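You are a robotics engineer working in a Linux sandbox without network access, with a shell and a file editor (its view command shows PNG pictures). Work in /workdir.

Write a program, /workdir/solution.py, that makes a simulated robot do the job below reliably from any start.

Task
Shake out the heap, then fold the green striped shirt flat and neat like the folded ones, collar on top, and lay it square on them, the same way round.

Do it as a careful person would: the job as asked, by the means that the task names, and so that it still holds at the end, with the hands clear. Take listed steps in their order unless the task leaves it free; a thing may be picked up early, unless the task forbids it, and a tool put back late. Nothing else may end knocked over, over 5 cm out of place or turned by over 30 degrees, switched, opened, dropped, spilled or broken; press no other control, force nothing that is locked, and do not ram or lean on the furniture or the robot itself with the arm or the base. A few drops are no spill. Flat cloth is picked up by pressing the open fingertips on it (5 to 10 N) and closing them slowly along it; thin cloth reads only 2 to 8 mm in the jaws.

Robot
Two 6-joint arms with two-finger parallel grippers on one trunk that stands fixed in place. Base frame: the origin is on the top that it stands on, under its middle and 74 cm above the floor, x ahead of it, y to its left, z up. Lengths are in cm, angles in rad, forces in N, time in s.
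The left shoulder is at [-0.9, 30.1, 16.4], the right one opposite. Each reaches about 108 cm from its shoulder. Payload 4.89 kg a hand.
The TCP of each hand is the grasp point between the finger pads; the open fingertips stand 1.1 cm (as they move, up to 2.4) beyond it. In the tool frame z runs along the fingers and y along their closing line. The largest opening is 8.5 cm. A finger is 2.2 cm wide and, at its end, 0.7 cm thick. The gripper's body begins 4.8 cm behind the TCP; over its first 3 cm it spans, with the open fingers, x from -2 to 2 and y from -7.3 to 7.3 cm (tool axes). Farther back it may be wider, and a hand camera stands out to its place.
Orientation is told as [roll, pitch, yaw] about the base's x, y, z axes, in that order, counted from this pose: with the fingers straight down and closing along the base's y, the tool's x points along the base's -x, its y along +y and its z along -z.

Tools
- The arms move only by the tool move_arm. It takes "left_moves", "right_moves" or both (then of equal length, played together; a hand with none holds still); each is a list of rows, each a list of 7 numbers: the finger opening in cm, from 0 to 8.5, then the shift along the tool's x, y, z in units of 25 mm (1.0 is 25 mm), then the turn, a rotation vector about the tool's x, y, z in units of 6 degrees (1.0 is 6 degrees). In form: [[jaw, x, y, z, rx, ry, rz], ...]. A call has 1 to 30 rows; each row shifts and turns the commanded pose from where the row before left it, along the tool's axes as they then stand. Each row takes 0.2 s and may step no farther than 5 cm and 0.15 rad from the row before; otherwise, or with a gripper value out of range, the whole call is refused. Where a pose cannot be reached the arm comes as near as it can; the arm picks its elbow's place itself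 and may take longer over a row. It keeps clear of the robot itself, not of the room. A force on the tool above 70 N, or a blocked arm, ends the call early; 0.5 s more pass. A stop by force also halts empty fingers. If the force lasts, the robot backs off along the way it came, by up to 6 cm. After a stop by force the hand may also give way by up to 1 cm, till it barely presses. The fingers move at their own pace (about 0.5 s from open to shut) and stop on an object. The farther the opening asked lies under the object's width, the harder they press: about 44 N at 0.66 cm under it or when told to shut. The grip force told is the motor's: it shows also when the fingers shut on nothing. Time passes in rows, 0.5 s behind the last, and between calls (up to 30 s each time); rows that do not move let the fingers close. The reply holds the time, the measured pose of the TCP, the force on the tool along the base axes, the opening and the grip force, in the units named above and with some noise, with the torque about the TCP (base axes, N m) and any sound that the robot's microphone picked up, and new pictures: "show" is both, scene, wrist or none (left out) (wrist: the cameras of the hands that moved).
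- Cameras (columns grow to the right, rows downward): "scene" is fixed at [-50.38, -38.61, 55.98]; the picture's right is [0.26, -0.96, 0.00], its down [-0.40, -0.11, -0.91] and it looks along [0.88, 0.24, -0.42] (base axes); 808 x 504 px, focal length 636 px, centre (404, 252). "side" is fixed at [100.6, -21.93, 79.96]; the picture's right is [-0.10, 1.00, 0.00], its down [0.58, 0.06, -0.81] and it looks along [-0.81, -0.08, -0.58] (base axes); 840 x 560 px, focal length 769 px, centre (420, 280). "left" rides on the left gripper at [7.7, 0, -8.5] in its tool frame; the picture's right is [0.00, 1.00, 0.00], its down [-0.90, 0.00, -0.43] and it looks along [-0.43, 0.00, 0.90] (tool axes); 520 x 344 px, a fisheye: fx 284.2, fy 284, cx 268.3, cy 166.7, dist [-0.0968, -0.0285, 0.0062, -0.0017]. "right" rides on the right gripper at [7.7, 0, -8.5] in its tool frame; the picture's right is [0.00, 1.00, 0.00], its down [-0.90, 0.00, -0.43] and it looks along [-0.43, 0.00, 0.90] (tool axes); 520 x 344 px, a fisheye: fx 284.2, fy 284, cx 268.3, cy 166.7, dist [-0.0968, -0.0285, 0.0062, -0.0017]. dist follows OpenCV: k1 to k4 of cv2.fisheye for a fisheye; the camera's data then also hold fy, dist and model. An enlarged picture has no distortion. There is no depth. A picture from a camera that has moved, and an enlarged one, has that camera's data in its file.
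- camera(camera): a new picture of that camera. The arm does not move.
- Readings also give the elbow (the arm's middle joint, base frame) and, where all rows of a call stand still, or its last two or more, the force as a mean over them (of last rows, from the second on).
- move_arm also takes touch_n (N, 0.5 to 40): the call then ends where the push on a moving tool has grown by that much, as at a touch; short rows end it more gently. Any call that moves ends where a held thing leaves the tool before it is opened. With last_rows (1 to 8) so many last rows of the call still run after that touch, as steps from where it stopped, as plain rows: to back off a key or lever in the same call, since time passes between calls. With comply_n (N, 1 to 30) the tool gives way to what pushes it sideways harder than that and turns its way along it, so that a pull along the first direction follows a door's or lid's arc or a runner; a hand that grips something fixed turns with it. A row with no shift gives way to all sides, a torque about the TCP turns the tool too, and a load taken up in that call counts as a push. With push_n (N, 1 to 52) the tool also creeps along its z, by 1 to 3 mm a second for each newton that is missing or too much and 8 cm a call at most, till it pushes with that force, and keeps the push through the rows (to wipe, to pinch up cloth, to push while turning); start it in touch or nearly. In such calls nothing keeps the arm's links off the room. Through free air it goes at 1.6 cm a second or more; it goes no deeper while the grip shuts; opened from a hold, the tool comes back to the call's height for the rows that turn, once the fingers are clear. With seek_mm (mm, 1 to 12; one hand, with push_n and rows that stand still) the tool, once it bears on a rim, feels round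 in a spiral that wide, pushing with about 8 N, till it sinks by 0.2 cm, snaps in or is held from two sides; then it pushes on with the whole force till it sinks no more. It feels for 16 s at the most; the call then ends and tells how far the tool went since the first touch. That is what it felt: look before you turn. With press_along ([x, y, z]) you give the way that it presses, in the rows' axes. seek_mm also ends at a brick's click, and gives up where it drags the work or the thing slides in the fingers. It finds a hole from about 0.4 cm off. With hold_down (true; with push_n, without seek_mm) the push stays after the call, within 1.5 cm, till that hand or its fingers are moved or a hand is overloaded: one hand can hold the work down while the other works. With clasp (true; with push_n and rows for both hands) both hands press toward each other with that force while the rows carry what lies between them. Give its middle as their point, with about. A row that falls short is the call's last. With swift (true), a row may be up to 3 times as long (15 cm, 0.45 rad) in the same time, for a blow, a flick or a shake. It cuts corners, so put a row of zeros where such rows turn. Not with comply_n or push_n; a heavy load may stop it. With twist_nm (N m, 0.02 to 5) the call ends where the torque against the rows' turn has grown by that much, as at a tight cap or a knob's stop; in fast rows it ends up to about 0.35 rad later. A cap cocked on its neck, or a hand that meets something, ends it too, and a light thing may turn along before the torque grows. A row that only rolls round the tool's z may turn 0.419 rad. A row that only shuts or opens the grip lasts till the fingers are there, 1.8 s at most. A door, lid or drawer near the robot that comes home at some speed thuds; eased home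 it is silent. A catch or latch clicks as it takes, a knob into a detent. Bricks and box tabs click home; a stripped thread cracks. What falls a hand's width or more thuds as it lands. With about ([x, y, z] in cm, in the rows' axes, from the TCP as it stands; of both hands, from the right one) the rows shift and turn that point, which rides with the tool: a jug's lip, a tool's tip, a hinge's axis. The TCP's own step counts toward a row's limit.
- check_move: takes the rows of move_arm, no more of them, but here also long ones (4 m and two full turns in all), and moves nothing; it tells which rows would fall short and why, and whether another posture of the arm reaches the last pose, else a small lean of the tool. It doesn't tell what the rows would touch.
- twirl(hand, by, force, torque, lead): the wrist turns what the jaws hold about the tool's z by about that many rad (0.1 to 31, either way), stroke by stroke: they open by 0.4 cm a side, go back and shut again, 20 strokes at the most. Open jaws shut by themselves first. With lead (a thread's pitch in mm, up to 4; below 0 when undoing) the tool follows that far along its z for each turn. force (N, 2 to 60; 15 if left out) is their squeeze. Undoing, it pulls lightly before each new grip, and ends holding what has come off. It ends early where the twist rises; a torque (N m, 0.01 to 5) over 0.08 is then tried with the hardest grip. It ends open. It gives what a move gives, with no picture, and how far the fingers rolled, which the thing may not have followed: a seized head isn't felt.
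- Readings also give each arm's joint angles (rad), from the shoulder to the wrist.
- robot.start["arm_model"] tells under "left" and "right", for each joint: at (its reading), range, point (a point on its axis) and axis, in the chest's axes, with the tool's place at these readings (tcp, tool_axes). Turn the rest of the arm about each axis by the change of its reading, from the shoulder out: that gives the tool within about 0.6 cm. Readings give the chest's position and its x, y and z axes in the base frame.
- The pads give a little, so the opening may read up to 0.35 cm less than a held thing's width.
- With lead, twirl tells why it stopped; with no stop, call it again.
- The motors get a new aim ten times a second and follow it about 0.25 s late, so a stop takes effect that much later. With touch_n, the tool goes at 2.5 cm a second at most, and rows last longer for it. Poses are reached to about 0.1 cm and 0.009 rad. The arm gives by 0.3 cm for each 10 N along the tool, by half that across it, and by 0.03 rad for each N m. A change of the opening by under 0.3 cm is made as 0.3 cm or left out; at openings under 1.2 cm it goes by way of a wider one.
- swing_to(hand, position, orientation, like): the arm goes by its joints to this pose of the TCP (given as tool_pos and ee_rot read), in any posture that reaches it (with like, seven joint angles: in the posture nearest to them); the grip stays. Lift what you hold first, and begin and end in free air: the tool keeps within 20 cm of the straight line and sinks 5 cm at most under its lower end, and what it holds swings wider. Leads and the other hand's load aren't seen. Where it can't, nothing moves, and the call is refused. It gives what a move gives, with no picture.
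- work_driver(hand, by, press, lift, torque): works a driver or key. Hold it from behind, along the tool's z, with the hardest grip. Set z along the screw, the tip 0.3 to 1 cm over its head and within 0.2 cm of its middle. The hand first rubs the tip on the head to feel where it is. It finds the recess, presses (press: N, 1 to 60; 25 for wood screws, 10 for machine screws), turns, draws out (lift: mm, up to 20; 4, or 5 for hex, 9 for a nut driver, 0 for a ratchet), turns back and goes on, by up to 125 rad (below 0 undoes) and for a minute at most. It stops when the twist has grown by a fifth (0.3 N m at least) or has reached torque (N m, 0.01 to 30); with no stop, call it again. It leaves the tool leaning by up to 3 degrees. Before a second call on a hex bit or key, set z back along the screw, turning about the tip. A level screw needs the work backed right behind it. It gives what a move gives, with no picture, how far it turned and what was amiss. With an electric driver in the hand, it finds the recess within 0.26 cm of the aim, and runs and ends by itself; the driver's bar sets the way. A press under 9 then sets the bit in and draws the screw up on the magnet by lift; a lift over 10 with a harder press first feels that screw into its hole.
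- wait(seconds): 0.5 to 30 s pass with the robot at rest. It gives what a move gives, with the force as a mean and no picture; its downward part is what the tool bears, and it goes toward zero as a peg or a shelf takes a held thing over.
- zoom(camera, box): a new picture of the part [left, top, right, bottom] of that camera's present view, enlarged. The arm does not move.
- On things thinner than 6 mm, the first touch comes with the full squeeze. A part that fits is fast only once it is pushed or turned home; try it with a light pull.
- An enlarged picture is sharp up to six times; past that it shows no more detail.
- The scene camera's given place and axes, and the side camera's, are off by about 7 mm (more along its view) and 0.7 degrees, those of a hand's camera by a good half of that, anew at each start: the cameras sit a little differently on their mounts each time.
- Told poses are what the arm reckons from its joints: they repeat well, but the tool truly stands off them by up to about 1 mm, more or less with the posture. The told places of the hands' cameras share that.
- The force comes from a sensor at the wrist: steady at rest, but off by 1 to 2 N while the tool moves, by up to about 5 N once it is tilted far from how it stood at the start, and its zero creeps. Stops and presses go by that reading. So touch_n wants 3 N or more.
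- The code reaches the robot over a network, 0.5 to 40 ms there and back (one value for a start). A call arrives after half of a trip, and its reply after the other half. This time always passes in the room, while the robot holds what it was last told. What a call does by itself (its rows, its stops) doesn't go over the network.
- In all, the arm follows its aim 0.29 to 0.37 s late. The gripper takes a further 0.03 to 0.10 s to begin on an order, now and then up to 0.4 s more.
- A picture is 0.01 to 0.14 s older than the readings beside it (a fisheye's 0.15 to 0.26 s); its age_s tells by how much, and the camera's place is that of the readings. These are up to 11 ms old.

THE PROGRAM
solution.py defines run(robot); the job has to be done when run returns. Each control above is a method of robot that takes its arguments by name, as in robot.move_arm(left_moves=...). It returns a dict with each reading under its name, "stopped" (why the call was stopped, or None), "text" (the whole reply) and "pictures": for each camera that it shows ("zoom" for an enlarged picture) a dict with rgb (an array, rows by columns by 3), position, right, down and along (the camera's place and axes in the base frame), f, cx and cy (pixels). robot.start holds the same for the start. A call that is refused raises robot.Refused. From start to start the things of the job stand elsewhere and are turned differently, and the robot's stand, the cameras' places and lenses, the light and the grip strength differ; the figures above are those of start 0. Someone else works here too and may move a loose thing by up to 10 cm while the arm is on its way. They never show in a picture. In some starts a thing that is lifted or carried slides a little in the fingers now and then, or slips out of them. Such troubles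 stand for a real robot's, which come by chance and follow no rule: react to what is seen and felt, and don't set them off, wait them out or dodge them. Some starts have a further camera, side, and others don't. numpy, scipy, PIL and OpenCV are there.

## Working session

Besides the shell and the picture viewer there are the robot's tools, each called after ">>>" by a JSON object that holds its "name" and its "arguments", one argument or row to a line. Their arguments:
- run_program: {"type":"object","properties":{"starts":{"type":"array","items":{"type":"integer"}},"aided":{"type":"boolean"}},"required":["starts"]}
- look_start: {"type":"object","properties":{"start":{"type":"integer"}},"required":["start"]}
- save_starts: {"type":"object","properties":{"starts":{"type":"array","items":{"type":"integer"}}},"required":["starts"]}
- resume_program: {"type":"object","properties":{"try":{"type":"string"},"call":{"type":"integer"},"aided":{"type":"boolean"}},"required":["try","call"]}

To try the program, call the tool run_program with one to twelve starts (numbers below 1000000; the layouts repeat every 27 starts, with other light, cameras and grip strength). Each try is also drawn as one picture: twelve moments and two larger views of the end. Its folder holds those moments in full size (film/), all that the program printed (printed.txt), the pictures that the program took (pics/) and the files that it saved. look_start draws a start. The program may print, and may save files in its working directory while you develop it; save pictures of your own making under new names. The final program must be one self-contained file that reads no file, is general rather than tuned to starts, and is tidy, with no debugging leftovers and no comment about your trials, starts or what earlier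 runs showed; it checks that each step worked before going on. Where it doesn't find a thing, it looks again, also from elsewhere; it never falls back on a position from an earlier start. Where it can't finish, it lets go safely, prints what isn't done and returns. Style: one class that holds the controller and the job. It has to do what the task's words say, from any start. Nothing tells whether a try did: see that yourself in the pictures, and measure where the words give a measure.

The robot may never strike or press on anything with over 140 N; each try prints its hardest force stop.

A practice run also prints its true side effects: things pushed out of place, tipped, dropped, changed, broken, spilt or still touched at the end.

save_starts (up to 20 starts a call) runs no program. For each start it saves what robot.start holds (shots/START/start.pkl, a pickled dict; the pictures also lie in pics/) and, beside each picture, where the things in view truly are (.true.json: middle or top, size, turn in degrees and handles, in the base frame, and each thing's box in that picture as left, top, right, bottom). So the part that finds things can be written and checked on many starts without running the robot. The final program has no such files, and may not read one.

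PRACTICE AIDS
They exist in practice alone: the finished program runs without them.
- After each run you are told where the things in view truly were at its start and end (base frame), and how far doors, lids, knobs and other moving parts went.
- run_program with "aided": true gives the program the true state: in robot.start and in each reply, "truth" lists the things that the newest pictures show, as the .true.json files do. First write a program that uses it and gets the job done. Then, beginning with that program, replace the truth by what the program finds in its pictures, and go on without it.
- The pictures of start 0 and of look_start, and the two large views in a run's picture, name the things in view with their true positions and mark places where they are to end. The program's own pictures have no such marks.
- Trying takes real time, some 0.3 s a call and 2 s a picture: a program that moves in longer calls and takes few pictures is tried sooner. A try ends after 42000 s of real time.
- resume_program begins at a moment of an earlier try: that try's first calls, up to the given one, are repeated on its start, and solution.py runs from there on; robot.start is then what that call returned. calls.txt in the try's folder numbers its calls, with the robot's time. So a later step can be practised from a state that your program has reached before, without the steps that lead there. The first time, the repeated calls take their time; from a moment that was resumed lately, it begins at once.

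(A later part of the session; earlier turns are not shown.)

```bash
cd /workdir; ls; wc -l src/*; cat src/d_job.py
```

```text
dev
pics
runs
shots
solution.py
src
src_tuck
src_v8
start0
  183 src/a_geometry.py
  189 src/b_vision.py
  113 src/c_tracks.py
  634 src/d_job.py
 1119 total


class ShirtFolder:
    """Moves the two arms and does the job."""

    def __init__(self, robot):
        self.robot, self.state = robot, dict(robot.start)
        self.jaw = {hand: min(8.5, self.state[f"{hand}_width"]) for hand in HANDS}
        self.table = self.pile = self.outline = None
        self.random = np.random.default_rng(0)
        self.shaken, self.last = False, None
        self.misses = self.vain_shakes = self.knocks = 0

    # Readings and motion

    def pose(self, hand):
        turn = Rotation.from_euler("xyz", self.state[f"{hand}_ee_rot"]).as_matrix()
        return np.array(self.state[f"{hand}_tool_pos"], float), turn @ TOOL_DOWN

    def joints(self, hand):
        return np.delete(np.array(self.state[f"{hand}_joint angles"], float), 2)

    def holds(self, hand, least=0.1):
        return self.jaw[hand] == 0 and self.state[f"{hand}_width"] > least

    def send(self, rows, **options):
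        self.state.update(self.robot.move_arm(**{f"{hand}_moves": r for hand, r in rows.items()}, **options))
        self.jaw.update({hand: r[-1][0] for hand, r in rows.items()})
        stopped = self.state["stopped"]
        if stopped and "touch_n" not in options and "left the tool" not in stopped:
            self.knocks += 1
            raise RuntimeError("an arm has met something")

    def follow(self, ways, step=4.6, turn=0.138, jaws=None, **options):
        """Play the poses (positions, axes) of the hands together; False if they did not get to the last."""
        jaws = {**self.jaw, **(jaws or {})}
        count = len(next(iter(ways.values()))[0])
        path = {hand: [self.pose(hand)] for hand in ways}
        for i, pace in enumerate(np.broadcast_to(step, count)):
            moves = {hand: (*path[hand][-1], p[i] - path[hand][-1][0],
                            Rotation.from_matrix(path[hand][-1][1].T @ R[i]).as_rotvec())
                     for hand, (p, R) in ways.items()}
            n = int(max(max(np.linalg.norm(d) / pace, np.linalg.norm(w) / turn) for _, _, d, w in moves.values())) + 1
            for hand, (p, R, d, w) in moves.items():
                path[hand] += [(p + f * d, R @ Rotation.from_rotvec(f * w).as_matrix()) for f in np.arange(1, n + 1) / n]
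        scale = 3 if options.get("swift") else 1
        for first in range(1, len(next(iter(path.values()))), 30):
            goals = {hand: poses[first:first + 30] for hand, poses in path.items()}
            self.send({hand: self.rows(hand, poses, jaws[hand], scale) for hand, poses in goals.items()}, **options)
            if self.state["stopped"] or any(np.linalg.norm(self.pose(h)[0] - g[-1][0]) > 2.5 for h, g in goals.items()):
                return False
        return True

    def rows(self, hand, poses, jaw, scale):
        (p, R), rows = self.pose(hand), []
        for goal, axes in poses:
            d, w = R.T @ (goal - p), Rotation.from_matrix(R.T @ axes).as_rotvec()
            d *= min(1, 4.98 * scale / (np.linalg.norm(d) + 1e-9))
            w *= min(1, 0.1495 * scale / (np.linalg.norm(w) + 1e-9))
            rows.append([float(jaw), *(d / 2.5).tolist(), *(w / np.radians(6)).tolist()])
            p, R = p + R @ d, R @ Rotation.from_rotvec(w).as_matrix()
        return rows

    def travel(self, goal, jaws=None):
        """Take the empty hands through free air to these joint angles."""
        for _ in range(3):
            corners = self.route(goal)
            q = np.vstack([np.linspace(a, b, 120) for a, b in zip(corners, corners[1:])])
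            poses = {hand: forward(hand, q[:, k])[:2] for k, hand in enumerate(HANDS)}
            rows = np.max([np.maximum(np.linalg.norm(np.diff(p, axis=0), axis=1) / 4.3,
                                      Rotation.from_matrix(R[:-1].transpose(0, 2, 1) @ R[1:]).magnitude() / 0.128)
                           for p, R in poses.values()], 0).cumsum()
            i = [*np.searchsorted(rows, np.linspace(0, rows[-1], int(rows[-1]) + 2)[1:-1]), -1, -1]
            if self.follow({hand: (p[i], R[i]) for hand, (p, R) in poses.items()}, 4.95, 0.149, jaws):
                return
        raise RuntimeError("an arm is held up")

    # Planning

    def ground(self, xy, margin=3.0):
        if self.pile is None:
            return np.zeros(xy.shape[:-1])
        return (PILE_TOP + 0.5) * (outside(self.pile, BOARD, xy) < margin)

    def clearance(self, xy):
        """How far places on the table are from its edges, from the pile and from the robot's feet."""
        feet = [np.linalg.norm(xy - (BASE * m)[:2], axis=-1) - 8 for m in MIRROR.values()]
        return np.min([-outside(*self.table, xy), outside(self.pile, BOARD, xy), np.linalg.norm(xy, axis=-1) - 7, *feet], 0)

    def room(self, hand, q):
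        """How clear an arm is of itself, the table, the pile and the room around the table, and its links."""
        links = forward(hand, q)[2]
        ends = links[..., 3:10, :, :]
        height = (ends[..., 2] - self.ground(ends)).min(-1) - (7, 4.5, 4, 4, 4, 2.3, 1.5)
        beyond = (outside(*self.table, ends).max(-1) + RADII[3:10]).max(-1) if self.table else 0 * q[..., 0]
        return np.min([self_gap(links), height.min(-1), 40 * (q[..., 1] + 0.5), ELBOW_ROOM - beyond], 0), links

    def parks(self, hand):
        """Postures in which an idle arm can wait, and their links."""
        now = self.joints(hand)
        q = np.array([now] + [[a, b, c, b + c, 1.57, now[5] / 2] for a in (-1.7, -1.3, -0.9, -0.5, 0, 0.5)
                              for b, c in ((0, 1.35), (0.35, 0.9))])
        gap, links = self.room(hand, q)
        usable = (gap > 0) & (links[:, -1, 1, 2] > 14)
        return q[usable], links[usable]

    def route(self, goal):
        """Corners of a free way for both arms in joint space, found by growing a tree from either end."""
        ends = np.array([[self.joints(hand) for hand in HANDS], [goal.get(hand, self.joints(hand)) for hand in HANDS]])
        floors = [min(13, forward(hand, ends[:, k])[2][:, 8:, :, 2].min() - 1.5) for k, hand in enumerate(HANDS)]

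        def gap(q):
            gaps, links = zip(*(self.room(hand, q[:, k]) for k, hand in enumerate(HANDS)))
            heights = [arm[:, 8:, :, 2].min((-1, -2)) - floor for arm, floor in zip(links, floors)]
            ranges = [inverse(hand, *forward(hand, q[:, k])[:2])[1] + 1 for k, hand in enumerate(HANDS)]
            return np.min([*gaps, *heights, *ranges, mutual_gap(*links)], 0)

        def advance(a, b):
            """How far the arms get on the straight way from a to b, and whether that is all the way."""
            q = np.linspace(a, b, int(np.abs((b - a) * (1, 1, 1, 0.6, 0.6, 0.3)).max() / 0.06) + 2)
            blocked = gap(q) < least
            return (q[max(0, blocked.argmax() - 2)], False) if blocked.any() else (b, True)

        def grow(tree, q):
            branch = min(tree, key=lambda branch: np.square(branch[-1] - q).sum())
            end, arrived = advance(branch[-1], q)
            tree.append(branch + [end])
            return arrived

        least = min(1.0, gap(ends).min() - 0.3)
        trees, q = [[[end]] for end in ends], ends[1]
        for n in range(1200):
            grow(trees[n % 2], q)
            if grow(trees[1 - n % 2], trees[n % 2][-1][-1]):
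                way, corners = trees[0][-1] + trees[1][-1][::-1], [0]
                while corners[-1] < len(way) - 1:
                    later = range(len(way) - 1, corners[-1] + 1, -1)
                    corners.append(next((i for i in later if advance(way[corners[-1]], way[i])[1]), corners[-1] + 1))
                return [way[i] for i in corners]
            q = ends[0] + self.random.random((2, 1)) * (ends[1] - ends[0]) - (0, 0.1, 0.2, 0.3, 0, 0)
            q += self.random.normal(0, min(0.8, 0.15 + 0.01 * n), (2, 6)) * (1, 0.6, 0.6, 0.6, 0.5, 0.3)
            q = np.where(self.random.random((2, 1)) < 0.25, ends[1 - n % 2], np.clip(q, JOINT_LOW, JOINT_HIGH))
        raise RuntimeError("there is no free way for the arms")

    def choices(self, hand, track, k, layers):
        """Every tilt of a hand at every key of a track, for each layer (swivel, flip), with its cost."""
        R = tool_axes(track.azimuth[:, None] + layers[:, :1, None], TILTS[:, 0], TILTS[:, 1], layers[:, 1:, None])
        p = track.points[:, k, None] - tip_reach(0) * R[..., 2]
        q, gap = inverse(hand, p, R)
        gap[:, :2, ~CAN_PINCH] = -9
        live = (gap > 0).any(2).all(1)
        if not live.any():
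            return None
        layers, R, p, q, gap = layers[live], R[live], p[live], q[live], gap[live]
        reached, links = gap > 0, np.zeros(gap.shape + (len(RADII), 2, 3), np.float32)
        room, links[reached] = self.room(hand, q[reached])
        gap[reached] = np.minimum(gap[reached], room)
        cost = crowding(gap) + track.weight[:, None] * ((R[..., :2, 2] + track.wrist[:, None]) ** 2).sum(-1)
        cost[:, 0] += PINCH_COST + 2.5 * np.abs(layers[:, :1]) + 0.03 * np.abs(q[:, 0, :, 5] - self.joints(hand)[5])
        jump = np.abs(q[:, 1:, :, None, ::5] - q[:, :-1, None, :, ::5]).max(-1)
        step = 0.5 * TILT_CHANGE + BARRED * ((jump > 1.2) | (TILT_CHANGE > 0.35))
        step[:, 0] += BARRED * (TILT_CHANGE > 0)
        step += track.style.stiff * np.abs(TILTS[:, None, 0] - TILTS[:, 0])
        return SimpleNamespace(layers=layers, p=p, R=R, q=q, links=links, cost=cost, step=step)

    def plan_with(self, track, layers):
        """The poses along a track for the hands in this order (each with its layers), or None."""
        choices, ways, park = [], [], {}
        for k, hand in enumerate(layers):
            choices.append(self.choices(hand, track, k, layers[hand]))
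            ways.append(choices[-1] and cheapest(choices[-1]))
            if not ways[-1] or ways[-1].cost > BARRED / 2:
                return None
        if len(ways) == 1:
            idle = next(hand for hand in HANDS if hand not in layers)
            q, links = self.parks(idle)
            j = mutual_gap(ways[0].links, links[:, None]).min(1).argmax()
            park[idle], other = q[j], np.broadcast_to(links[j], ways[0].links.shape)
        else:
            for k in (0, 1, 0, 1) if mutual_gap(ways[0].links, ways[1].links).min() < 3 else ():
                ways[k] = cheapest(choices[k], ways[1 - k].links)
                if k and ways[k].total < BARRED / 2:
                    break
            other = ways[1].links
        cost = sum(way.cost for way in ways) + crowding(mutual_gap(ways[0].links, other)).sum()
        if cost > BARRED / 2:
            return None
        gaps, links = zip(*map(self.halfway, layers, ways))
        worst = min(np.min(gaps), mutual_gap(links[0], other[1:] if park else links[1]).min())
        if worst < -1.5:
            return None
        cost += 4 * excess(-worst) + self.snagging(track, (ways[0].links, other))
        return SimpleNamespace(cost=cost, track=track, park=park, ways=dict(zip(layers, ways)))

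    def halfway(self, hand, way):
        """The arm's room and links midway between the keys."""
        u, _, v = np.linalg.svd(way.R[1:] + way.R[:-1])
        q, gap = inverse(hand, (way.p[1:] + way.p[:-1]) / 2, u @ v)
        room, links = self.room(hand, q)
        return np.minimum(gap + 1, room), links

    def snagging(self, track, arms):
        """The cost of hanging cloth that brushes the robot or is held beyond the table."""
        top = np.concatenate([track.points, track.points.mean(1, keepdims=True)], 1)[2:-2]
        cloth = np.stack([top - UP, at(top, np.clip(top[..., 2] - track.style.length - 2, 0, None))], -2)
        gaps = [capsule_gap(cloth, np.full(top.shape[1], 3.0), arm[2:-2, :5], RADII[:5]) for arm in arms]
        gaps.append(capsule_gap(cloth, np.full(top.shape[1], 3.0), POST, POST_RADII))
        return 0.08 * excess(-np.min(gaps, 0)).sum() + 0.02 * excess(outside(*self.table, top)).sum()

    def plan(self, track):
        """The best plan for a track with either hand at either end, or None."""
        plans = []
        for swivels in filter(len, (track.style.swivels[:1], track.style.swivels[1:])):
            swivels = {track.style.swivels[0], *swivels}
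            layers = np.array([(swivel, flip) for swivel in swivels for flip in (1, -1)])
            for hands in itertools.permutations(HANDS, track.points.shape[1]):
                plans.append(self.plan_with(track, dict.fromkeys(hands, layers)))
            if any(plan and plan.cost < 6 for plan in plans):
                break
        return min(filter(None, plans), key=lambda plan: plan.cost, default=None)

    def places(self, footprint):
        """Frames all over the table, and how badly a footprint (u, v, clearance, weight), mirrored in v, fits there."""
        xy = grid(-10, 80, -70, 71, 3.0).reshape(-1, 2)
        xy, axes = xy[self.clearance(xy) > 5], heading(np.radians(np.arange(0, 360, 15)))
        frames = np.repeat(xy, len(axes), 0)[:, None], np.tile(axes, (len(xy), 1))[:, None]
        footprint = np.vstack([footprint, np.multiply(footprint, (1, -1, 1, 1))])
        return frames, excess(footprint[:, 2] - self.clearance(place(frames, footprint[:, :2]))) @ footprint[:, 3]

    def best_place(self, frames, misfit, guess, tracks, tries=150):
        """The plan for the last of the tracks that a frame gives, at the frame where all of them go best."""
        guess, found = misfit + guess, []
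        for _ in range(tries):
            i = guess.argmin()
            if len(found) == 6 or found and guess[i] > min(cost for cost, _ in found):
                break
            frame = frames[0][i, 0], frames[1][i, 0]
            alike = (np.linalg.norm(frames[0][:, 0] - frame[0], axis=1) < 7) & (frames[1][:, 0] @ frame[1] > 0.95)
            guess[alike] += 4
            guess[i] = np.inf
            wanted = tracks(frame)
            plans = list(itertools.takewhile(bool, map(self.plan, wanted)))
            if len(plans) == len(wanted):
                plans[-1].frame = frame
                found.append((misfit[i] + 0.5 * sum(plan.cost for plan in plans), plans[-1]))
        return min(found, key=lambda f: f[0], default=(0, None))[1]

    # Seeing

    def look(self, points, z=0.0):
        """A picture from above in which neither arm nor fingers hide these points."""
        middle, best = (points.min(0) + points.max(0)) / 2, (np.inf,)
        offsets = np.vstack([np.zeros(2), 14 * heading(np.arange(6) * np.pi / 3)])
        eyes = np.repeat([at(middle + offset, height) for offset in offsets for height in (58, 48)], 12, 0)
        aim = Rotation.from_rotvec(np.cross(-UP, unit(at(middle, z) - eyes))).as_matrix()
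        R = aim @ tool_axes(np.arange(len(eyes)) * np.pi / 6, 0.26)
        sight = np.stack(np.broadcast_arrays(eyes[:, None], at(points, z)), -2)
        x, y, depth = np.einsum("npi,nij->jnp", unit(sight[..., 1, :] - sight[..., 0, :]), R)
< truncated lines 274-375 >
...         return False
        for _ in range(5):
            self.send({hand: [[jaw, 0, 0, 0, 0, 0, 0]] * 4 for hand in ways}, push_n=push)
            if all(self.state[f"{hand}_contact_force"][2] - rest[hand] > 0.55 * push for hand in ways):
                break
        openings, rows = [*np.arange(jaw - 0.8, 1.0, -0.8), 0, 0], {}
        for hand in ways:
            # Where the jaws close along the line between the hands, the inner finger stays in its place.
            p, R = self.pose(hand)
            inward = np.cos(style.closing) * R[:, 1] @ unit(plan.track.points[0].mean(0) - at(p, plan.track.points[0, 0, 2]))
            aside = inward * (jaw / 2 - 0.3) / 2.5 / (len(openings) - 1)
            rows[hand] = [[float(opening), 0.12 * (-1) ** k, float(aside * (k > 0)), -0.01, 0, 0, 0]
                          for k, opening in enumerate(openings)]
        self.send(rows)
        return all(self.holds(hand, style.thin if self.misses < 2 else 0.1) for hand in ways)

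    def carry(self, plan, keys, **options):
        """Take the hands through keys of a plan. Returns the keys that are left if a hand loses the cloth."""
        keys, holding = list(keys), [hand for hand in plan.ways if self.holds(hand)]
        while keys:
            if self.follow({hand: (way.p[keys], way.R[keys]) for hand, way in plan.ways.items()}, **options):
                return []
            away = sum(np.linalg.norm(way.p[keys] - self.pose(hand)[0], axis=1) for hand, way in plan.ways.items())
            keys = keys[away.argmin() + 1:]
            if not all(map(self.holds, holding)):
                break
        return keys

    def let_go(self, plan, key=-1):
        """Open the fingers, draw them out of the cloth and go to a key of the plan."""
        ways, jaws = {}, {}
        for hand, way in plan.ways.items():
            p, R = self.pose(hand)
            ways[hand] = [p - back * R[:, 2] for back in (0.3, 0.6, 0.9, 3)] + [way.p[key]], [R] * 4 + [way.R[key]]
            jaws[hand] = min(8.5, max(2.5, self.state[f"{hand}_width"] + 1.8))
        self.follow(ways, 3.5, jaws=jaws)

    def take(self, plan):
        """Pinch the cloth and bring it to where it hangs; False, with empty hands, if that fails."""
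        self.misses += 1 if not self.pinch(plan) else -self.misses
        if self.misses:
            self.let_go(plan, 0)
            return False
        keys = range(2, plan.track.hang + 1)
        left = self.carry(plan, keys, step=4.8)
        if all(map(self.holds, plan.ways)):
            return True
        if plan.track.style in (HALVE, DRAPE):
            self.carry(plan, range(keys.stop - len(left) - 1, 1, -1))
            self.let_go(plan, 0)
        else:
            self.lay(plan, keys.stop - len(left))
        return False

    def lay(self, plan, first=None):
        """Lay the cloth down along the rest of the plan and let go."""
        keys = range(first or plan.track.hang + 1, len(plan.track.points) - 1)
        while keys:
            keys = self.carry(plan, keys, step=plan.track.style.speed)
        self.last, self.outline = plan.track.style, place(plan.frame, plan.track.style.outline)
        self.let_go(plan)

    def release(self):
        """Lower what the hands still hold, open them and raise them."""
        def shift(hands, rise, **options):
            self.follow({hand: ([self.pose(hand)[0] + rise * UP], [self.pose(hand)[1]]) for hand in hands}, **options)

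        holding = list(filter(self.holds, HANDS))
        if holding:
            with contextlib.suppress(RuntimeError, self.robot.Refused):
                shift(holding, min(0, PILE_TOP + 7 - min(self.pose(hand)[0][2] for hand in holding)), touch_n=10)
        low = [hand for hand in HANDS if hand in holding or self.pose(hand)[0][2] < 13]
        if low:
            with contextlib.suppress(RuntimeError, self.robot.Refused):
                shift(low, 0, jaws=dict.fromkeys(low, 4.0))
                shift(low, 8)

    # The job

    def drag(self, view, grips):
        """Slide the shirt with one hand to where these two grips are easy to reach; False if there is no way to."""
        core = view.xy.reshape(-1, 2)[ndimage.distance_transform_edt(view.mask).argmax()]
        shifts = grid(-24, 25, -24, 25, 3.0).reshape(-1, 1, 2)
        frames = core + shifts, np.broadcast_to(vec(1, 0), shifts.shape)
        misfit = (0.3 * excess(3 - self.clearance(self.outline + shifts)).sum(1) + 0.04 * np.linalg.norm(shifts[:, 0], axis=1)
                  + 0.3 * excess(8 - self.clearance(core + shifts * np.linspace(0, 1, 5)[:, None])).sum(1))
        floor = 1.0 + self.ground(core, 0.5)
        plan = self.best_place(frames, misfit, effort(grips + shifts), lambda frame: [
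            pinch_track(SHAKE, grips + frame[0] - core),
            hand_track(DRAG, core[None], floor, [at([core], floor + 1.5), at([frame[0]], 2.5), at([frame[0]], 1.5)],
                       [0.0] * 3, np.zeros(2))])
        if not plan or np.linalg.norm(plan.frame[0] - core) < 4:
            return False
        if self.take(plan):
            self.lay(plan)
        return True

    def shake(self, grips, floor, safe, widest):
        """Lift the shirt by two points, stretch and shake it and lay it down; False if there is no way to.

        The hands part to the safe span, and on to the widest one unless the cloth gets taut before.
        """
        def track(frame, span):
            ends = place(frame, [(12, span / 2), (12, -span / 2)])
            ends = ends[::1 if effort(grips, ends) < effort(grips, ends[::-1]) else -1]
            return lay_track(SHAKE, grips, floor, ends, frame[1], slack=max(0.1, span - safe))

        if not self.plan(pinch_track(SHAKE, grips)):
            return False
        body = [(u, v, 2, 0.6) for u in (-6, 3, 12) for v in (4, 11)] + [(-13, v, 2, 1.2) for v in (3, 10, 16)]
        frames, misfit = self.places(body + [(12, 16, 3, 1), (0, 17, 0, 0.3), (-7, 17, 1, 0.6), (-18, 15, 0, 0.2)])
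        ends, hem = (place(frames, [(u, v), (u, -v)]) for u, v in ((12, 0.4 * widest), (-12, 14)))
        guess = np.minimum(effort(grips, ends), effort(grips, ends[:, ::-1])) + effort(hem)
        plan = self.best_place(frames, misfit, guess, lambda frame: [
            *(pinch_track(SPREAD, place(frame, [(u, 14), (u, -14)])) for u in (-9, -14)), track(frame, widest)])
        if plan and self.take(plan):
            taut = plan.track.hang + 1
            self.follow({hand: (way.p[[taut]], way.R[[taut]]) for hand, way in plan.ways.items()}, touch_n=4)
            span = np.linalg.norm(np.subtract(*(p + tip_reach(0) * R[:, 2] for p, R in map(self.pose, HANDS))))
            if span < widest - 1:
                layers = {hand: way.layer[None] for hand, way in plan.ways.items()}
                narrower = self.plan_with(track(plan.frame, max(safe, span - 1.5)), layers)
                if narrower:
                    plan.track, plan.ways, taut = narrower.track, narrower.ways, narrower.track.hang + 1
                self.carry(plan, [taut])
            self.carry(plan, taut + np.array([1, 0, 1, 0, 0]), step=14, turn=0.42, swift=True)
            self.shaken, self.vain_shakes = True, self.vain_shakes + 1
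            self.lay(plan, taut + 1)
        return bool(plan)

    def shake_out(self, view, frame):
        """Shake the shirt by its sleeves if its frame is known, else by two tips; False if there is no way to."""
        pairs = ([sleeve_tips(view.points, frame)] if frame else []) + farthest_tips(view.points)
        first = (self.vain_shakes + self.misses // 2) % 4
        for tips in pairs[first:] + pairs[:first]:
            grips = inside_tips(view.points, tips, SHAKE.inset + 0.5 * min(self.misses, 2))
            apart = np.linalg.norm(grips[1] - grips[0])
            easy = self.plan(pinch_track(SHAKE, grips))
            if not (easy and easy.cost < AWKWARD) and self.last is not DRAG and self.drag(view, grips):
                return True
            widest = max(SHAKE.span, apart)
            safe = min(widest, apart * (0.5 + 0.5 * np.sqrt(max(1, AREA / area(view)))))
            if self.shake(grips, 0.3 + self.ground(grips, 0.5), safe, widest):
                return True
        return False

    def spread(self, view, hem):
        """Lift the shirt by the corners of its hem and lay it out face up; False if there is no way to."""
        uv, sides = local(hem, view.points), (SPREAD.side, -SPREAD.side)
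        grips = place(hem, [(uv[np.abs(uv[:, 1] - v) < 1.5, 0].min(initial=3) + SPREAD.inset, v) for v in sides])
        face_up = sample(view, 1.0 * view.white, place(hem, grid(5, 12, -11, 11, 0.5))).mean() > 0.2
        ends = np.array([(SPREAD.inset - LENGTH / 2, v) for v in sides])[::1 if face_up else -1]
        middle = np.array([(HALF_FOLD - LENGTH / 2, s * HALVE.side) for s in (1, -1)])
        body = [(u, *rest) for u in np.linspace(-21, 21, 7) for rest in ((3.5, 1, 1), (10, 1.5, 1.2), (15.5, 0.5, 0.5))]
        frames, misfit = self.places(body + [(-21, 14, 1, 0.6), (12, 23, 0, 0.15), (26, 8, 0, 0.15)])
        guess = effort(grips, place(frames, ends)) + effort(place(frames, middle))
        plan = self.best_place(frames, misfit, guess, lambda frame: [
            pinch_track(HALVE, place(frame, middle)), lay_track(SPREAD, grips, 0.3, place(frame, ends), -frame[1])])
        if plan and self.take(plan):
            self.lay(plan)
        return bool(plan)

    def halve(self, view, flat):
        """Lift the shirt across its middle and lay it down doubled, collar on top; False if there is no way to."""
        u = extent(view, flat)[1, 0] - (LENGTH - HALF_FOLD)
        grips = place(flat, [(u, s * HALVE.side) for s in (1, -1)])
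        ends = np.array([(HALVE.inset - FOLDED[0], s * HALVE.side) for s in (1, -1)])
        body = [(u, *rest) for u in (-11, -4, 3, 10) for rest in ((3.5, 1, 1), (10, 1.5, 1.2), (15.5, 0.5, 1))]
        frames, misfit = self.places(body + [(2, 22, 0, 0.3), (15, 10, 0, 0.3)])
        misfit += 0.01 * np.linalg.norm(place(frames, ends) - grips, axis=-1).sum(-1)
        for side in self.drape_sides():
            held = place(frames, DRAPE.grips * (1, side))
            guess = effort(grips, place(frames, ends)) + effort(held, self.drape_ends(side))
            plan = self.best_place(frames, misfit, guess, lambda frame: [
                self.drape_track(frame, side), lay_track(HALVE, grips, 0.3, place(frame, ends), -frame[1])])
            if plan:
                if self.take(plan):
                    self.lay(plan)
                return True
        return False

    def drape_ends(self, side):
        return place(self.pile, (DRAPE.grips - (0, DRAPE.inset)) * (1, side))

    def drape_track(self, frame, side):
        return lay_track(DRAPE, place(frame, DRAPE.grips * (1, side)), 0.5, self.drape_ends(side),
                         side * left_of(self.pile[1]), PILE_TOP + 0.3, bulge=10 * (self.pile[0][0] < 0))

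    def drape_sides(self):
        """The sides of the pile on which the hands can end, the easier first."""
        plans = {side: self.plan(self.drape_track((MIDDLE + (15, 0), self.pile[1]), side)) for side in (1, -1)}
        return sorted(plans, key=lambda side: plans[side].cost if plans[side] else BARRED)

    def drape(self, view, halved):
        """Lift the doubled shirt along one side and drape it on the pile in three; False if there is no way to."""
        frame = place(halved, (extent(view, halved)[:, 0].mean(), 0)), halved[1]
        self.find_pile(frame)
        plan = min(filter(None, (self.plan(self.drape_track(frame, side)) for side in (1, -1))),
                   key=lambda plan: plan.cost, default=None)
        if plan and self.take(plan):
            plan.frame = self.pile
            self.lay(plan)
        return bool(plan)

    def inspect(self):
        """Whether the shirt lies neatly on the pile, and the frame of what lies on top there."""
        view = top_view(self.look(ring(self.pile[0], 17), PILE_TOP), self.pile[0], 32, PILE_TOP + THICKNESS)
        pieces = blobs(keep_only(view, view.mask & (outside(*self.table, view.xy) < 3)), 50)
        if not pieces:
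            return False, self.pile
        frame, score = match(keep_only(view, np.any(pieces, 0)), PACKAGE)
        low, high = extent(view, self.pile)
        off_middle = extent(view, frame)[:, 1].mean()
        neat = score > 0.78 and (high - low < 2 * FOLDED + 2.3).all() and abs(off_middle) < 2
        return neat and frame[1] @ self.pile[1] > np.cos(0.14), frame if score > 0.6 else self.pile

    def lift_off(self, frame):
        """Take the shirt off the pile by one of its sides; False if there is no way to."""
        for side in (1, -1)[::(-1) ** self.misses]:
            grips = place(frame, (DRAPE.grips - (0, DRAPE.inset)) * (1, side))
            apart = np.linalg.norm(grips[1] - grips[0])
            if self.shake(grips, PILE_TOP + THICKNESS, apart, apart):
                return True
        return False

    def advance(self, view):
        """Do the next thing that the shirt on the table needs; False if there is no way to."""
        known = None
        if self.shaken:
            for shape, length, least, act in ((HALVED, 22.5, 0.8, self.drape), (FLAT, LENGTH, 0.84, self.halve)):
                frame, score = match(view, shape)
                if score > 0.7 and abs(np.ptp(extent(view, frame)[:, 0]) - length) < 2.3:
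                    known = frame
                    if score > least and act(view, frame):
                        return True
            hem, score = match(view, HEM)
            if score > 0.93:
                known, self.vain_shakes = known or hem, 0
                if self.last is not SPREAD and self.spread(view, hem):
                    return True
        return self.shake_out(view, known)

    def step(self):
        """Look, and do what comes next; True once the job is done."""
        if self.outline is None:
            self.survey()
        if self.last is DRAPE:
            neat, frame = self.inspect()
            if neat:
                return True
            possible = self.lift_off(frame)
        else:
            view = self.find_shirt()
            possible = self.advance(view) if view else self.lift_off(self.pile)
        if not possible:
            raise RuntimeError("the shirt is out of reach")
        return False

    def run(self):
        setbacks = []
        for _ in range(ROUNDS):
            try:
                if self.step():
                    print("The shirt lies folded on the pile.")
                    return
            except (RuntimeError, self.robot.Refused) as error:
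                setbacks.append(str(error))
                self.release()
            if len(setbacks) > 3 or self.knocks > 1 or self.misses > 7:
                break
        print("Not done:", "the shirt is not neat on the pile" if self.shaken else "the shirt is still a heap", *setbacks, sep="\n")


def run(robot):
    ShirtFolder(robot).run()
```

```bash
cd /workdir; cat src/a_geometry.py
```

```text
"""Shake out a striped shirt, fold it and lay it on the pile of folded ones.

Both hands lift the shirt by two tips of the heap, shake it and lay it down. They take it again by the hem and spread it
face up, then across its middle and lay it down doubled. Last they pinch it along one side and drape it on the pile, so
that both sides end up underneath. A look from above after every step decides what comes next.
Lengths are in cm, angles in rad.
"""
import contextlib
import itertools
from types import SimpleNamespace

import cv2
import numpy as np
from scipy import ndimage, optimize
from scipy.spatial.transform import Rotation

# The robot. The left arm is the mirror image of the right one.
HANDS = ("left", "right")
UP = np.array([0.0, 0.0, 1.0])
TOOL_DOWN = np.diag([-1.0, 1.0, -1.0])
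MIRROR = {"left": np.array([1.0, -1.0, 1.0]), "right": np.ones(3)}
BASE = np.array([6.0, -42.0, 16.39])
UPPER_ARM, FOREARM, WRIST_SIDE, WRIST_LINK, TOOL_LENGTH, ARM_SIDE = 42.5, 39.2, 12.7, 10.0, 24.2, 13.4
JOINT_LOW = np.array([-2.9, -1.6, 0.33, -1.08, 0.3, -2.97])
JOINT_HIGH = np.array([2.9, 1.9, 2.8, 4.7, 2.84, 2.97])
CAMERA, SURVEY, MIDDLE = np.array([7.7, 0.0, -8.5]), np.array([40.0, -22.0, 52.0]), np.array([30.0, 0.0])
# Capsules: base, shoulder, upper arm, elbow, forearm, three wrist links, camera, knuckles, fingers.
RADII = np.array([9.5, 9.0, 8.0, 8.0, 5.0, 4.7, 4.7, 4.5, 2.7, 2.3, 1.9])
MARGINS = np.array([0.5, 0.5, 0.5, 0.5, 1.2, 1.2, 0.5, 0, 0, 0, 0])
POST = np.array([[[0, 0, 0], [0, 0, 4]], [[-9, 0, 10], [8, 0, 10]], [[0, 0, 10], [-16, 0, 80]]], float)
POST_RADII = np.array([5.0, 3.0, 3.0])


def vec(*a):
    return np.array(a, float)


def dot(a, b):
    return (a * b).sum(-1)


def unit(a):
    return a / (np.linalg.norm(a, axis=-1, keepdims=True) + 1e-9)


def heading(angle):
    return np.stack([np.cos(angle), np.sin(angle)], -1)


def bearing(d):
    return np.arctan2(d[..., 1], d[..., 0])


def wrap(angle):
    return (angle + np.pi) % (2 * np.pi) - np.pi


def at(xy, z):
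    xy = np.asarray(xy, float)[..., :2]
    return np.concatenate([xy, np.broadcast_to(np.asarray(z, float)[..., None], xy.shape[:-1] + (1,))], -1)


def turned(v, axis, angle):
    c, s = np.cos(angle)[..., None], np.sin(angle)[..., None]
    return v * c + np.cross(axis, v) * s + axis * dot(axis, v)[..., None] * (1 - c)


def tip_reach(jaw):
    """How far the fingertips stand beyond the TCP at this opening."""
    return 2.4 - 5.7 * (1 - np.sqrt(1 - ((np.asarray(jaw) / 2 - 0.52) / 5.7) ** 2))


def tool_axes(azimuth, lean=0.0, roll=0.0, flip=1.0):
    """Fingers down and closing along the azimuth; lean tilts about the closing line, roll moves the wrist along it."""
    azimuth, lean, roll, flip = np.broadcast_arrays(*(np.asarray(a, float) for a in (azimuth, lean, roll, flip)))
    y = at(heading(azimuth), 0.0)
    ridge = np.cross(UP, y)
    z = turned(turned(-UP + 0 * y, y, lean), ridge, roll)
    y = turned(y, ridge, roll) * flip[..., None]
    return np.stack([np.cross(y, z), y, z], -1)


def inverse(hand, p, R):
    """Joint angles (elbow up) for TCP poses, and how far each pose is inside the arm's range."""
    m = MIRROR[hand]
    p, tx, tz = np.broadcast_arrays(p * m, R[..., 0] * m, R[..., 2] * m)
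    w3 = p - TOOL_LENGTH * tz - BASE
    r = np.hypot(w3[..., 0], w3[..., 1])
    q1 = wrap(bearing(w3) - np.arcsin(np.clip(ARM_SIDE / r, -1, 1)))
    f = at(heading(q1), 0.0)
    side = np.cross(UP, f)
    pitch = np.arctan2(-dot(tz, f), -tz[..., 2])
    e = np.cos(pitch)[..., None] * f - np.sin(pitch)[..., None] * UP
    w1 = w3 - WRIST_LINK * e
    a, b = dot(w1, f), w1[..., 2]
    c3 = (a * a + b * b - UPPER_ARM ** 2 - FOREARM ** 2) / (2 * UPPER_ARM * FOREARM)
    q3 = np.arccos(np.clip(c3, -1, 1))
    q2 = np.arctan2(a, b) - np.arctan2(FOREARM * np.sin(q3), UPPER_ARM + FOREARM * np.cos(q3))
    q5 = np.arccos(np.clip(dot(tz, side), -1, 1))
    q6 = np.arctan2(dot(tx, np.cross(e, tz)), -dot(tx, e))
    q = np.stack([q1, q2, q3, q2 + q3 - pitch, q5, q6], -1)
    room = np.minimum(30 * np.minimum(q - JOINT_LOW, JOINT_HIGH - q).min(-1), r - ARM_SIDE - 2.5)
    return q, room


def forward(hand, q):
    """TCP position, tool axes and the end points of the capsules around the links."""
    q1, q2, q3, q4, q5, q6 = (q[..., i:i + 1] for i in range(6))
    f = at(heading(q[..., 0]), 0.0)
    side = np.cross(UP, f)
    b = BASE + 0 * f
    elbow = b + UPPER_ARM * (np.sin(q2) * f + np.cos(q2) * UP)
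    w1 = elbow + FOREARM * (np.sin(q2 + q3) * f + np.cos(q2 + q3) * UP) + (ARM_SIDE - WRIST_SIDE) * side
    pitch = q2 + q3 - q4
    e = np.cos(pitch) * f - np.sin(pitch) * UP
    w2 = w1 + WRIST_SIDE * side
    w3 = w2 + WRIST_LINK * e
    tz = -(np.sin(pitch) * f + np.cos(pitch) * UP) * np.sin(q5) + side * np.cos(q5)
    tx = -e * np.cos(q6) + np.cross(e, tz) * np.sin(q6)
    ty = np.cross(tz, tx)
    p = w3 + TOOL_LENGTH * tz
    ends = [(b - 14 * UP, b + UP), (b, b + 14.5 * side), (b + 13.8 * side, elbow + 13.8 * side),
            (elbow + 14.5 * side, elbow + side), (elbow + 0.7 * side, w1), (w1 - 1.5 * side, w2),
            (w2 - 1.5 * e, w3), (w3 - 1.5 * tz, p - 11 * tz), (p - 9 * tz + 7 * tx, p - 10 * tz - 5 * tx),
            (p - 6.3 * tz - 5.1 * ty, p - 6.3 * tz + 5.1 * ty), (p - 5 * tz, p + tz)]
    m = MIRROR[hand]
    tx, tz = tx * m, tz * m
    return p * m, np.stack([tx, np.cross(tz, tx), tz], -1), np.stack([np.stack(c, -2) for c in ends], -3) * m


def capsule_gap(a, ra, b, rb):
    """Smallest gap between two sets of capsules (..., n, 2, 3)."""
    a, b = a[..., :, None, :, :].astype(np.float32), b[..., None, :, :, :].astype(np.float32)
    mul = lambda x, y: np.einsum("...i,...i->...", x, y)
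    u, v, w = a[..., 1, :] - a[..., 0, :], b[..., 1, :] - b[..., 0, :], a[..., 0, :] - b[..., 0, :]
    uu, uv, vv, uw, vw = mul(u, u), mul(u, v), mul(v, v), mul(u, w), mul(v, w)
    s = np.clip((uv * vw - vv * uw) / (uu * vv - uv * uv + 1e-2), 0, 1)
    t = np.clip((uv * s + vw) / (vv + 1e-6), 0, 1)
    s = np.clip((uv * t - uw) / (uu + 1e-6), 0, 1)
    d = w + s[..., None] * u - t[..., None] * v
    return (np.sqrt(mul(d, d)) - ra[:, None] - rb).min((-1, -2))


def self_gap(links):
    """Gap of one arm to its own shoulder and to the post."""
    return np.minimum(capsule_gap(links[..., 6:, :, :], RADII[6:], links[..., :3, :, :], RADII[:3]),
                      capsule_gap(links[..., 3:, :, :], RADII[3:], POST, POST_RADII))


def mutual_gap(a, b):
    return capsule_gap(a, RADII + MARGINS, b, RADII + MARGINS)


def left_of(d):
    return np.stack([-d[..., 1], d[..., 0]], -1)


def place(frame, uv):
    """Points given along and across a frame (origin, axis), in the base frame."""
    uv = np.asarray(uv, float)
    return frame[0] + uv[..., :1] * frame[1] + uv[..., 1:] * left_of(frame[1])


def local(frame, xy):
    d = xy[..., :2] - frame[0]
    return np.stack([dot(d, frame[1]), dot(d, left_of(frame[1]))], -1)


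def mirrored(*uv):
    return np.array([(u, side * v) for u, v in uv for side in (1, -1)], float)


def outside(frame, half, xy):
    """How far points lie outside a rectangle; below zero inside it."""
    return (np.abs(local(frame, xy)) - half).max(-1)


def excess(x):
    return np.clip(x, 0, None)


def ring(centre, radius):
    return centre + radius * heading(np.arange(6) * np.pi / 3)
```

```bash
cd /workdir; sed -n 268,380p src/d_job.py
```

```text
            cost = (BARRED * (np.minimum(gap, room) < 1) + 12 * unseen.sum(1) + 0.4 * np.clip(2 - own, 0, 6).sum(1)
                    + 0.1 * np.linalg.norm(eyes[:, :2] - middle, axis=1) + 0.25 * np.abs(q - self.joints(hand)).max(1))
            cost = (cost[:, None] + BARRED * (mutual_gap(links[:, None], parked) < 2)
                    + 0.4 * np.clip(4 - other, 0, 8).sum(2) + 0.2 * np.abs(parks - self.joints(idle)).max(1))
            i, j = np.unravel_index(cost.argmin(), cost.shape)
            if cost[i, j] < best[0]:
                best = cost[i, j], hand, {hand: q[i], idle: parks[j]}
        if best[0] >= BARRED:
            return self.look(points + 0.2 * (MIDDLE - middle), z)
        self.travel(best[2], dict.fromkeys(HANDS, 8.5))
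        return self.picture(best[1])

    def picture(self, hand):
        return self.robot.camera(camera=hand)["pictures"][hand]

    def lookouts(self):
        """Places spread over the table, from which to look for a thing that is missing."""
        frame, half = self.table
        return sorted(place(frame, half * [(0, 0), (0.5, 0.5), (0.5, -0.5), (-0.5, 0.5), (-0.5, -0.5)]),
                      key=lambda xy: np.linalg.norm(xy - MIDDLE))

    def survey(self):
        """Find the table, the pile and roughly the heap."""
        self.travel({hand: inverse(hand, SURVEY * MIRROR[hand], tool_axes(np.pi / 2, 0.44))[0] for hand in HANDS})
        pictures = [self.picture(hand) for hand in HANDS]
        self.table = fit_table([top_view(picture, MIDDLE, 90, 0, 1.0) for picture in pictures])
        frame, score = max((match(top_view(p, vec(25, 0), 55, PILE_TOP, 0.5), PACKAGE) for p in pictures),
                           key=lambda found: found[1])
        self.pile = frame
        if score < 0.75:
            self.find_pile()
        heaps = [view.points.mean(0) for view in map(self.shirt_in, pictures) if view]
        self.outline = ring(np.mean(heaps, 0) if heaps else MIDDLE, 15)

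    def find_pile(self, shirt=None):
        """Measure the pile from above, leaving out the frame of a shirt that lies near it."""
        for spot in [self.pile[0], *self.lookouts()]:
            for _ in range(2):
                view = top_view(self.look(ring(spot, 15), PILE_TOP), spot, 36, PILE_TOP)
                if shirt:
                    keep_only(view, view.mask & (outside(shirt, vec(12, 20), seen_at(view, 1.0)) > 0))
                frame, score = match(view, PACKAGE)
                if score > 0.72 and np.linalg.norm(frame[0] - spot) < 6:
                    self.pile = frame
                    return
                if score < 0.55:
                    break
                spot = frame[0]
        raise RuntimeError("the pile is not to be found")

    def shirt_in(self, picture):
        """The top view of the shirt alone, or None if the picture does not show it."""
        centre = MIDDLE
        for half, cell in ((70, 0.5), (36, CELL)):
            view = top_view(picture, centre, half, 0.5, cell)
            pile = np.minimum(*(outside(self.pile, FOLDED, xy) for xy in (view.xy, seen_at(view, PILE_TOP))))
            pieces = blobs(keep_only(view, view.mask & (pile > 1.5) & (outside(*self.table, view.xy) < 12)), 50)
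            if not pieces:
                return None
            points = keep_only(view, pieces[0]).points
            centre = (points.min(0) + points.max(0)) / 2
        return view

    def find_shirt(self):
        """The top view of the shirt from straight above it, or None if it is nowhere on the table."""
        for outline in [self.outline] + [ring(spot, 25) for spot in self.lookouts()]:
            for _ in range(3):
                picture = self.look(outline)
                frame, score = match(top_view(picture, self.pile[0], 28, PILE_TOP, 0.5), PACKAGE)
                if score > 0.75 and 2.5 < np.linalg.norm(frame[0] - self.pile[0]) < 13:
                    self.pile = frame
                view = self.shirt_in(picture)
                if view is None:
                    break
                self.outline = view.points[(view.points @ heading(np.arange(8) * np.pi / 4).T).argmax(0)]
                if np.abs(self.outline.min(0) + self.outline.max(0) - outline.min(0) - outline.max(0)).max() < 18:
                    return view
                outline = self.outline
        return None

    # Handling cloth

    def pinch(self, plan):
        """Press the open fingertips on the cloth and close them along it; True if every hand has enough of it."""
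        style, ways = plan.track.style, plan.ways
        jaw, push = style.jaw + 0.8 * min(self.misses, 2), style.push + min(self.misses, 2)
        self.travel({**plan.park, **{hand: way.q[0] for hand, way in ways.items()}}, dict.fromkeys(ways, jaw))
        over = {hand: way.p[1] + 1.1 * abs(way.R[1][2, 0]) * UP + (tip_reach(0) - tip_reach(jaw)) * way.R[1][:, 2]
                for hand, way in ways.items()}
        rest = {hand: self.state[f"{hand}_contact_force"][2] for hand in ways}
        if not self.follow({hand: ([over[hand] + 2 * UP, over[hand] + 0.6 * UP], [way.R[1]] * 2)
                            for hand, way in ways.items()}, step=[4.6, 1]):
            return False
        for _ in range(5):
            self.send({hand: [[jaw, 0, 0, 0, 0, 0, 0]] * 4 for hand in ways}, push_n=push)
            if all(self.state[f"{hand}_contact_force"][2] - rest[hand] > 0.55 * push for hand in ways):
                break
        openings, rows = [*np.arange(jaw - 0.8, 1.0, -0.8), 0, 0], {}
        for hand in ways:
            # Where the jaws close along the line between the hands, the inner finger stays in its place.
            p, R = self.pose(hand)
            inward = np.cos(style.closing) * R[:, 1] @ unit(plan.track.points[0].mean(0) - at(p, plan.track.points[0, 0, 2]))
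            aside = inward * (jaw / 2 - 0.3) / 2.5 / (len(openings) - 1)
            rows[hand] = [[float(opening), 0.12 * (-1) ** k, float(aside * (k > 0)), -0.01, 0, 0, 0]
                          for k, opening in enumerate(openings)]
        self.send(rows)
        return all(self.holds(hand, style.thin if self.misses < 2 else 0.1) for hand in ways)

    def carry(self, plan, keys, **options):
        """Take the hands through keys of a plan. Returns the keys that are left if a hand loses the cloth."""
        keys, holding = list(keys), [hand for hand in plan.ways if self.holds(hand)]
        while keys:
            if self.follow({hand: (way.p[keys], way.R[keys]) for hand, way in plan.ways.items()}, **options):
```

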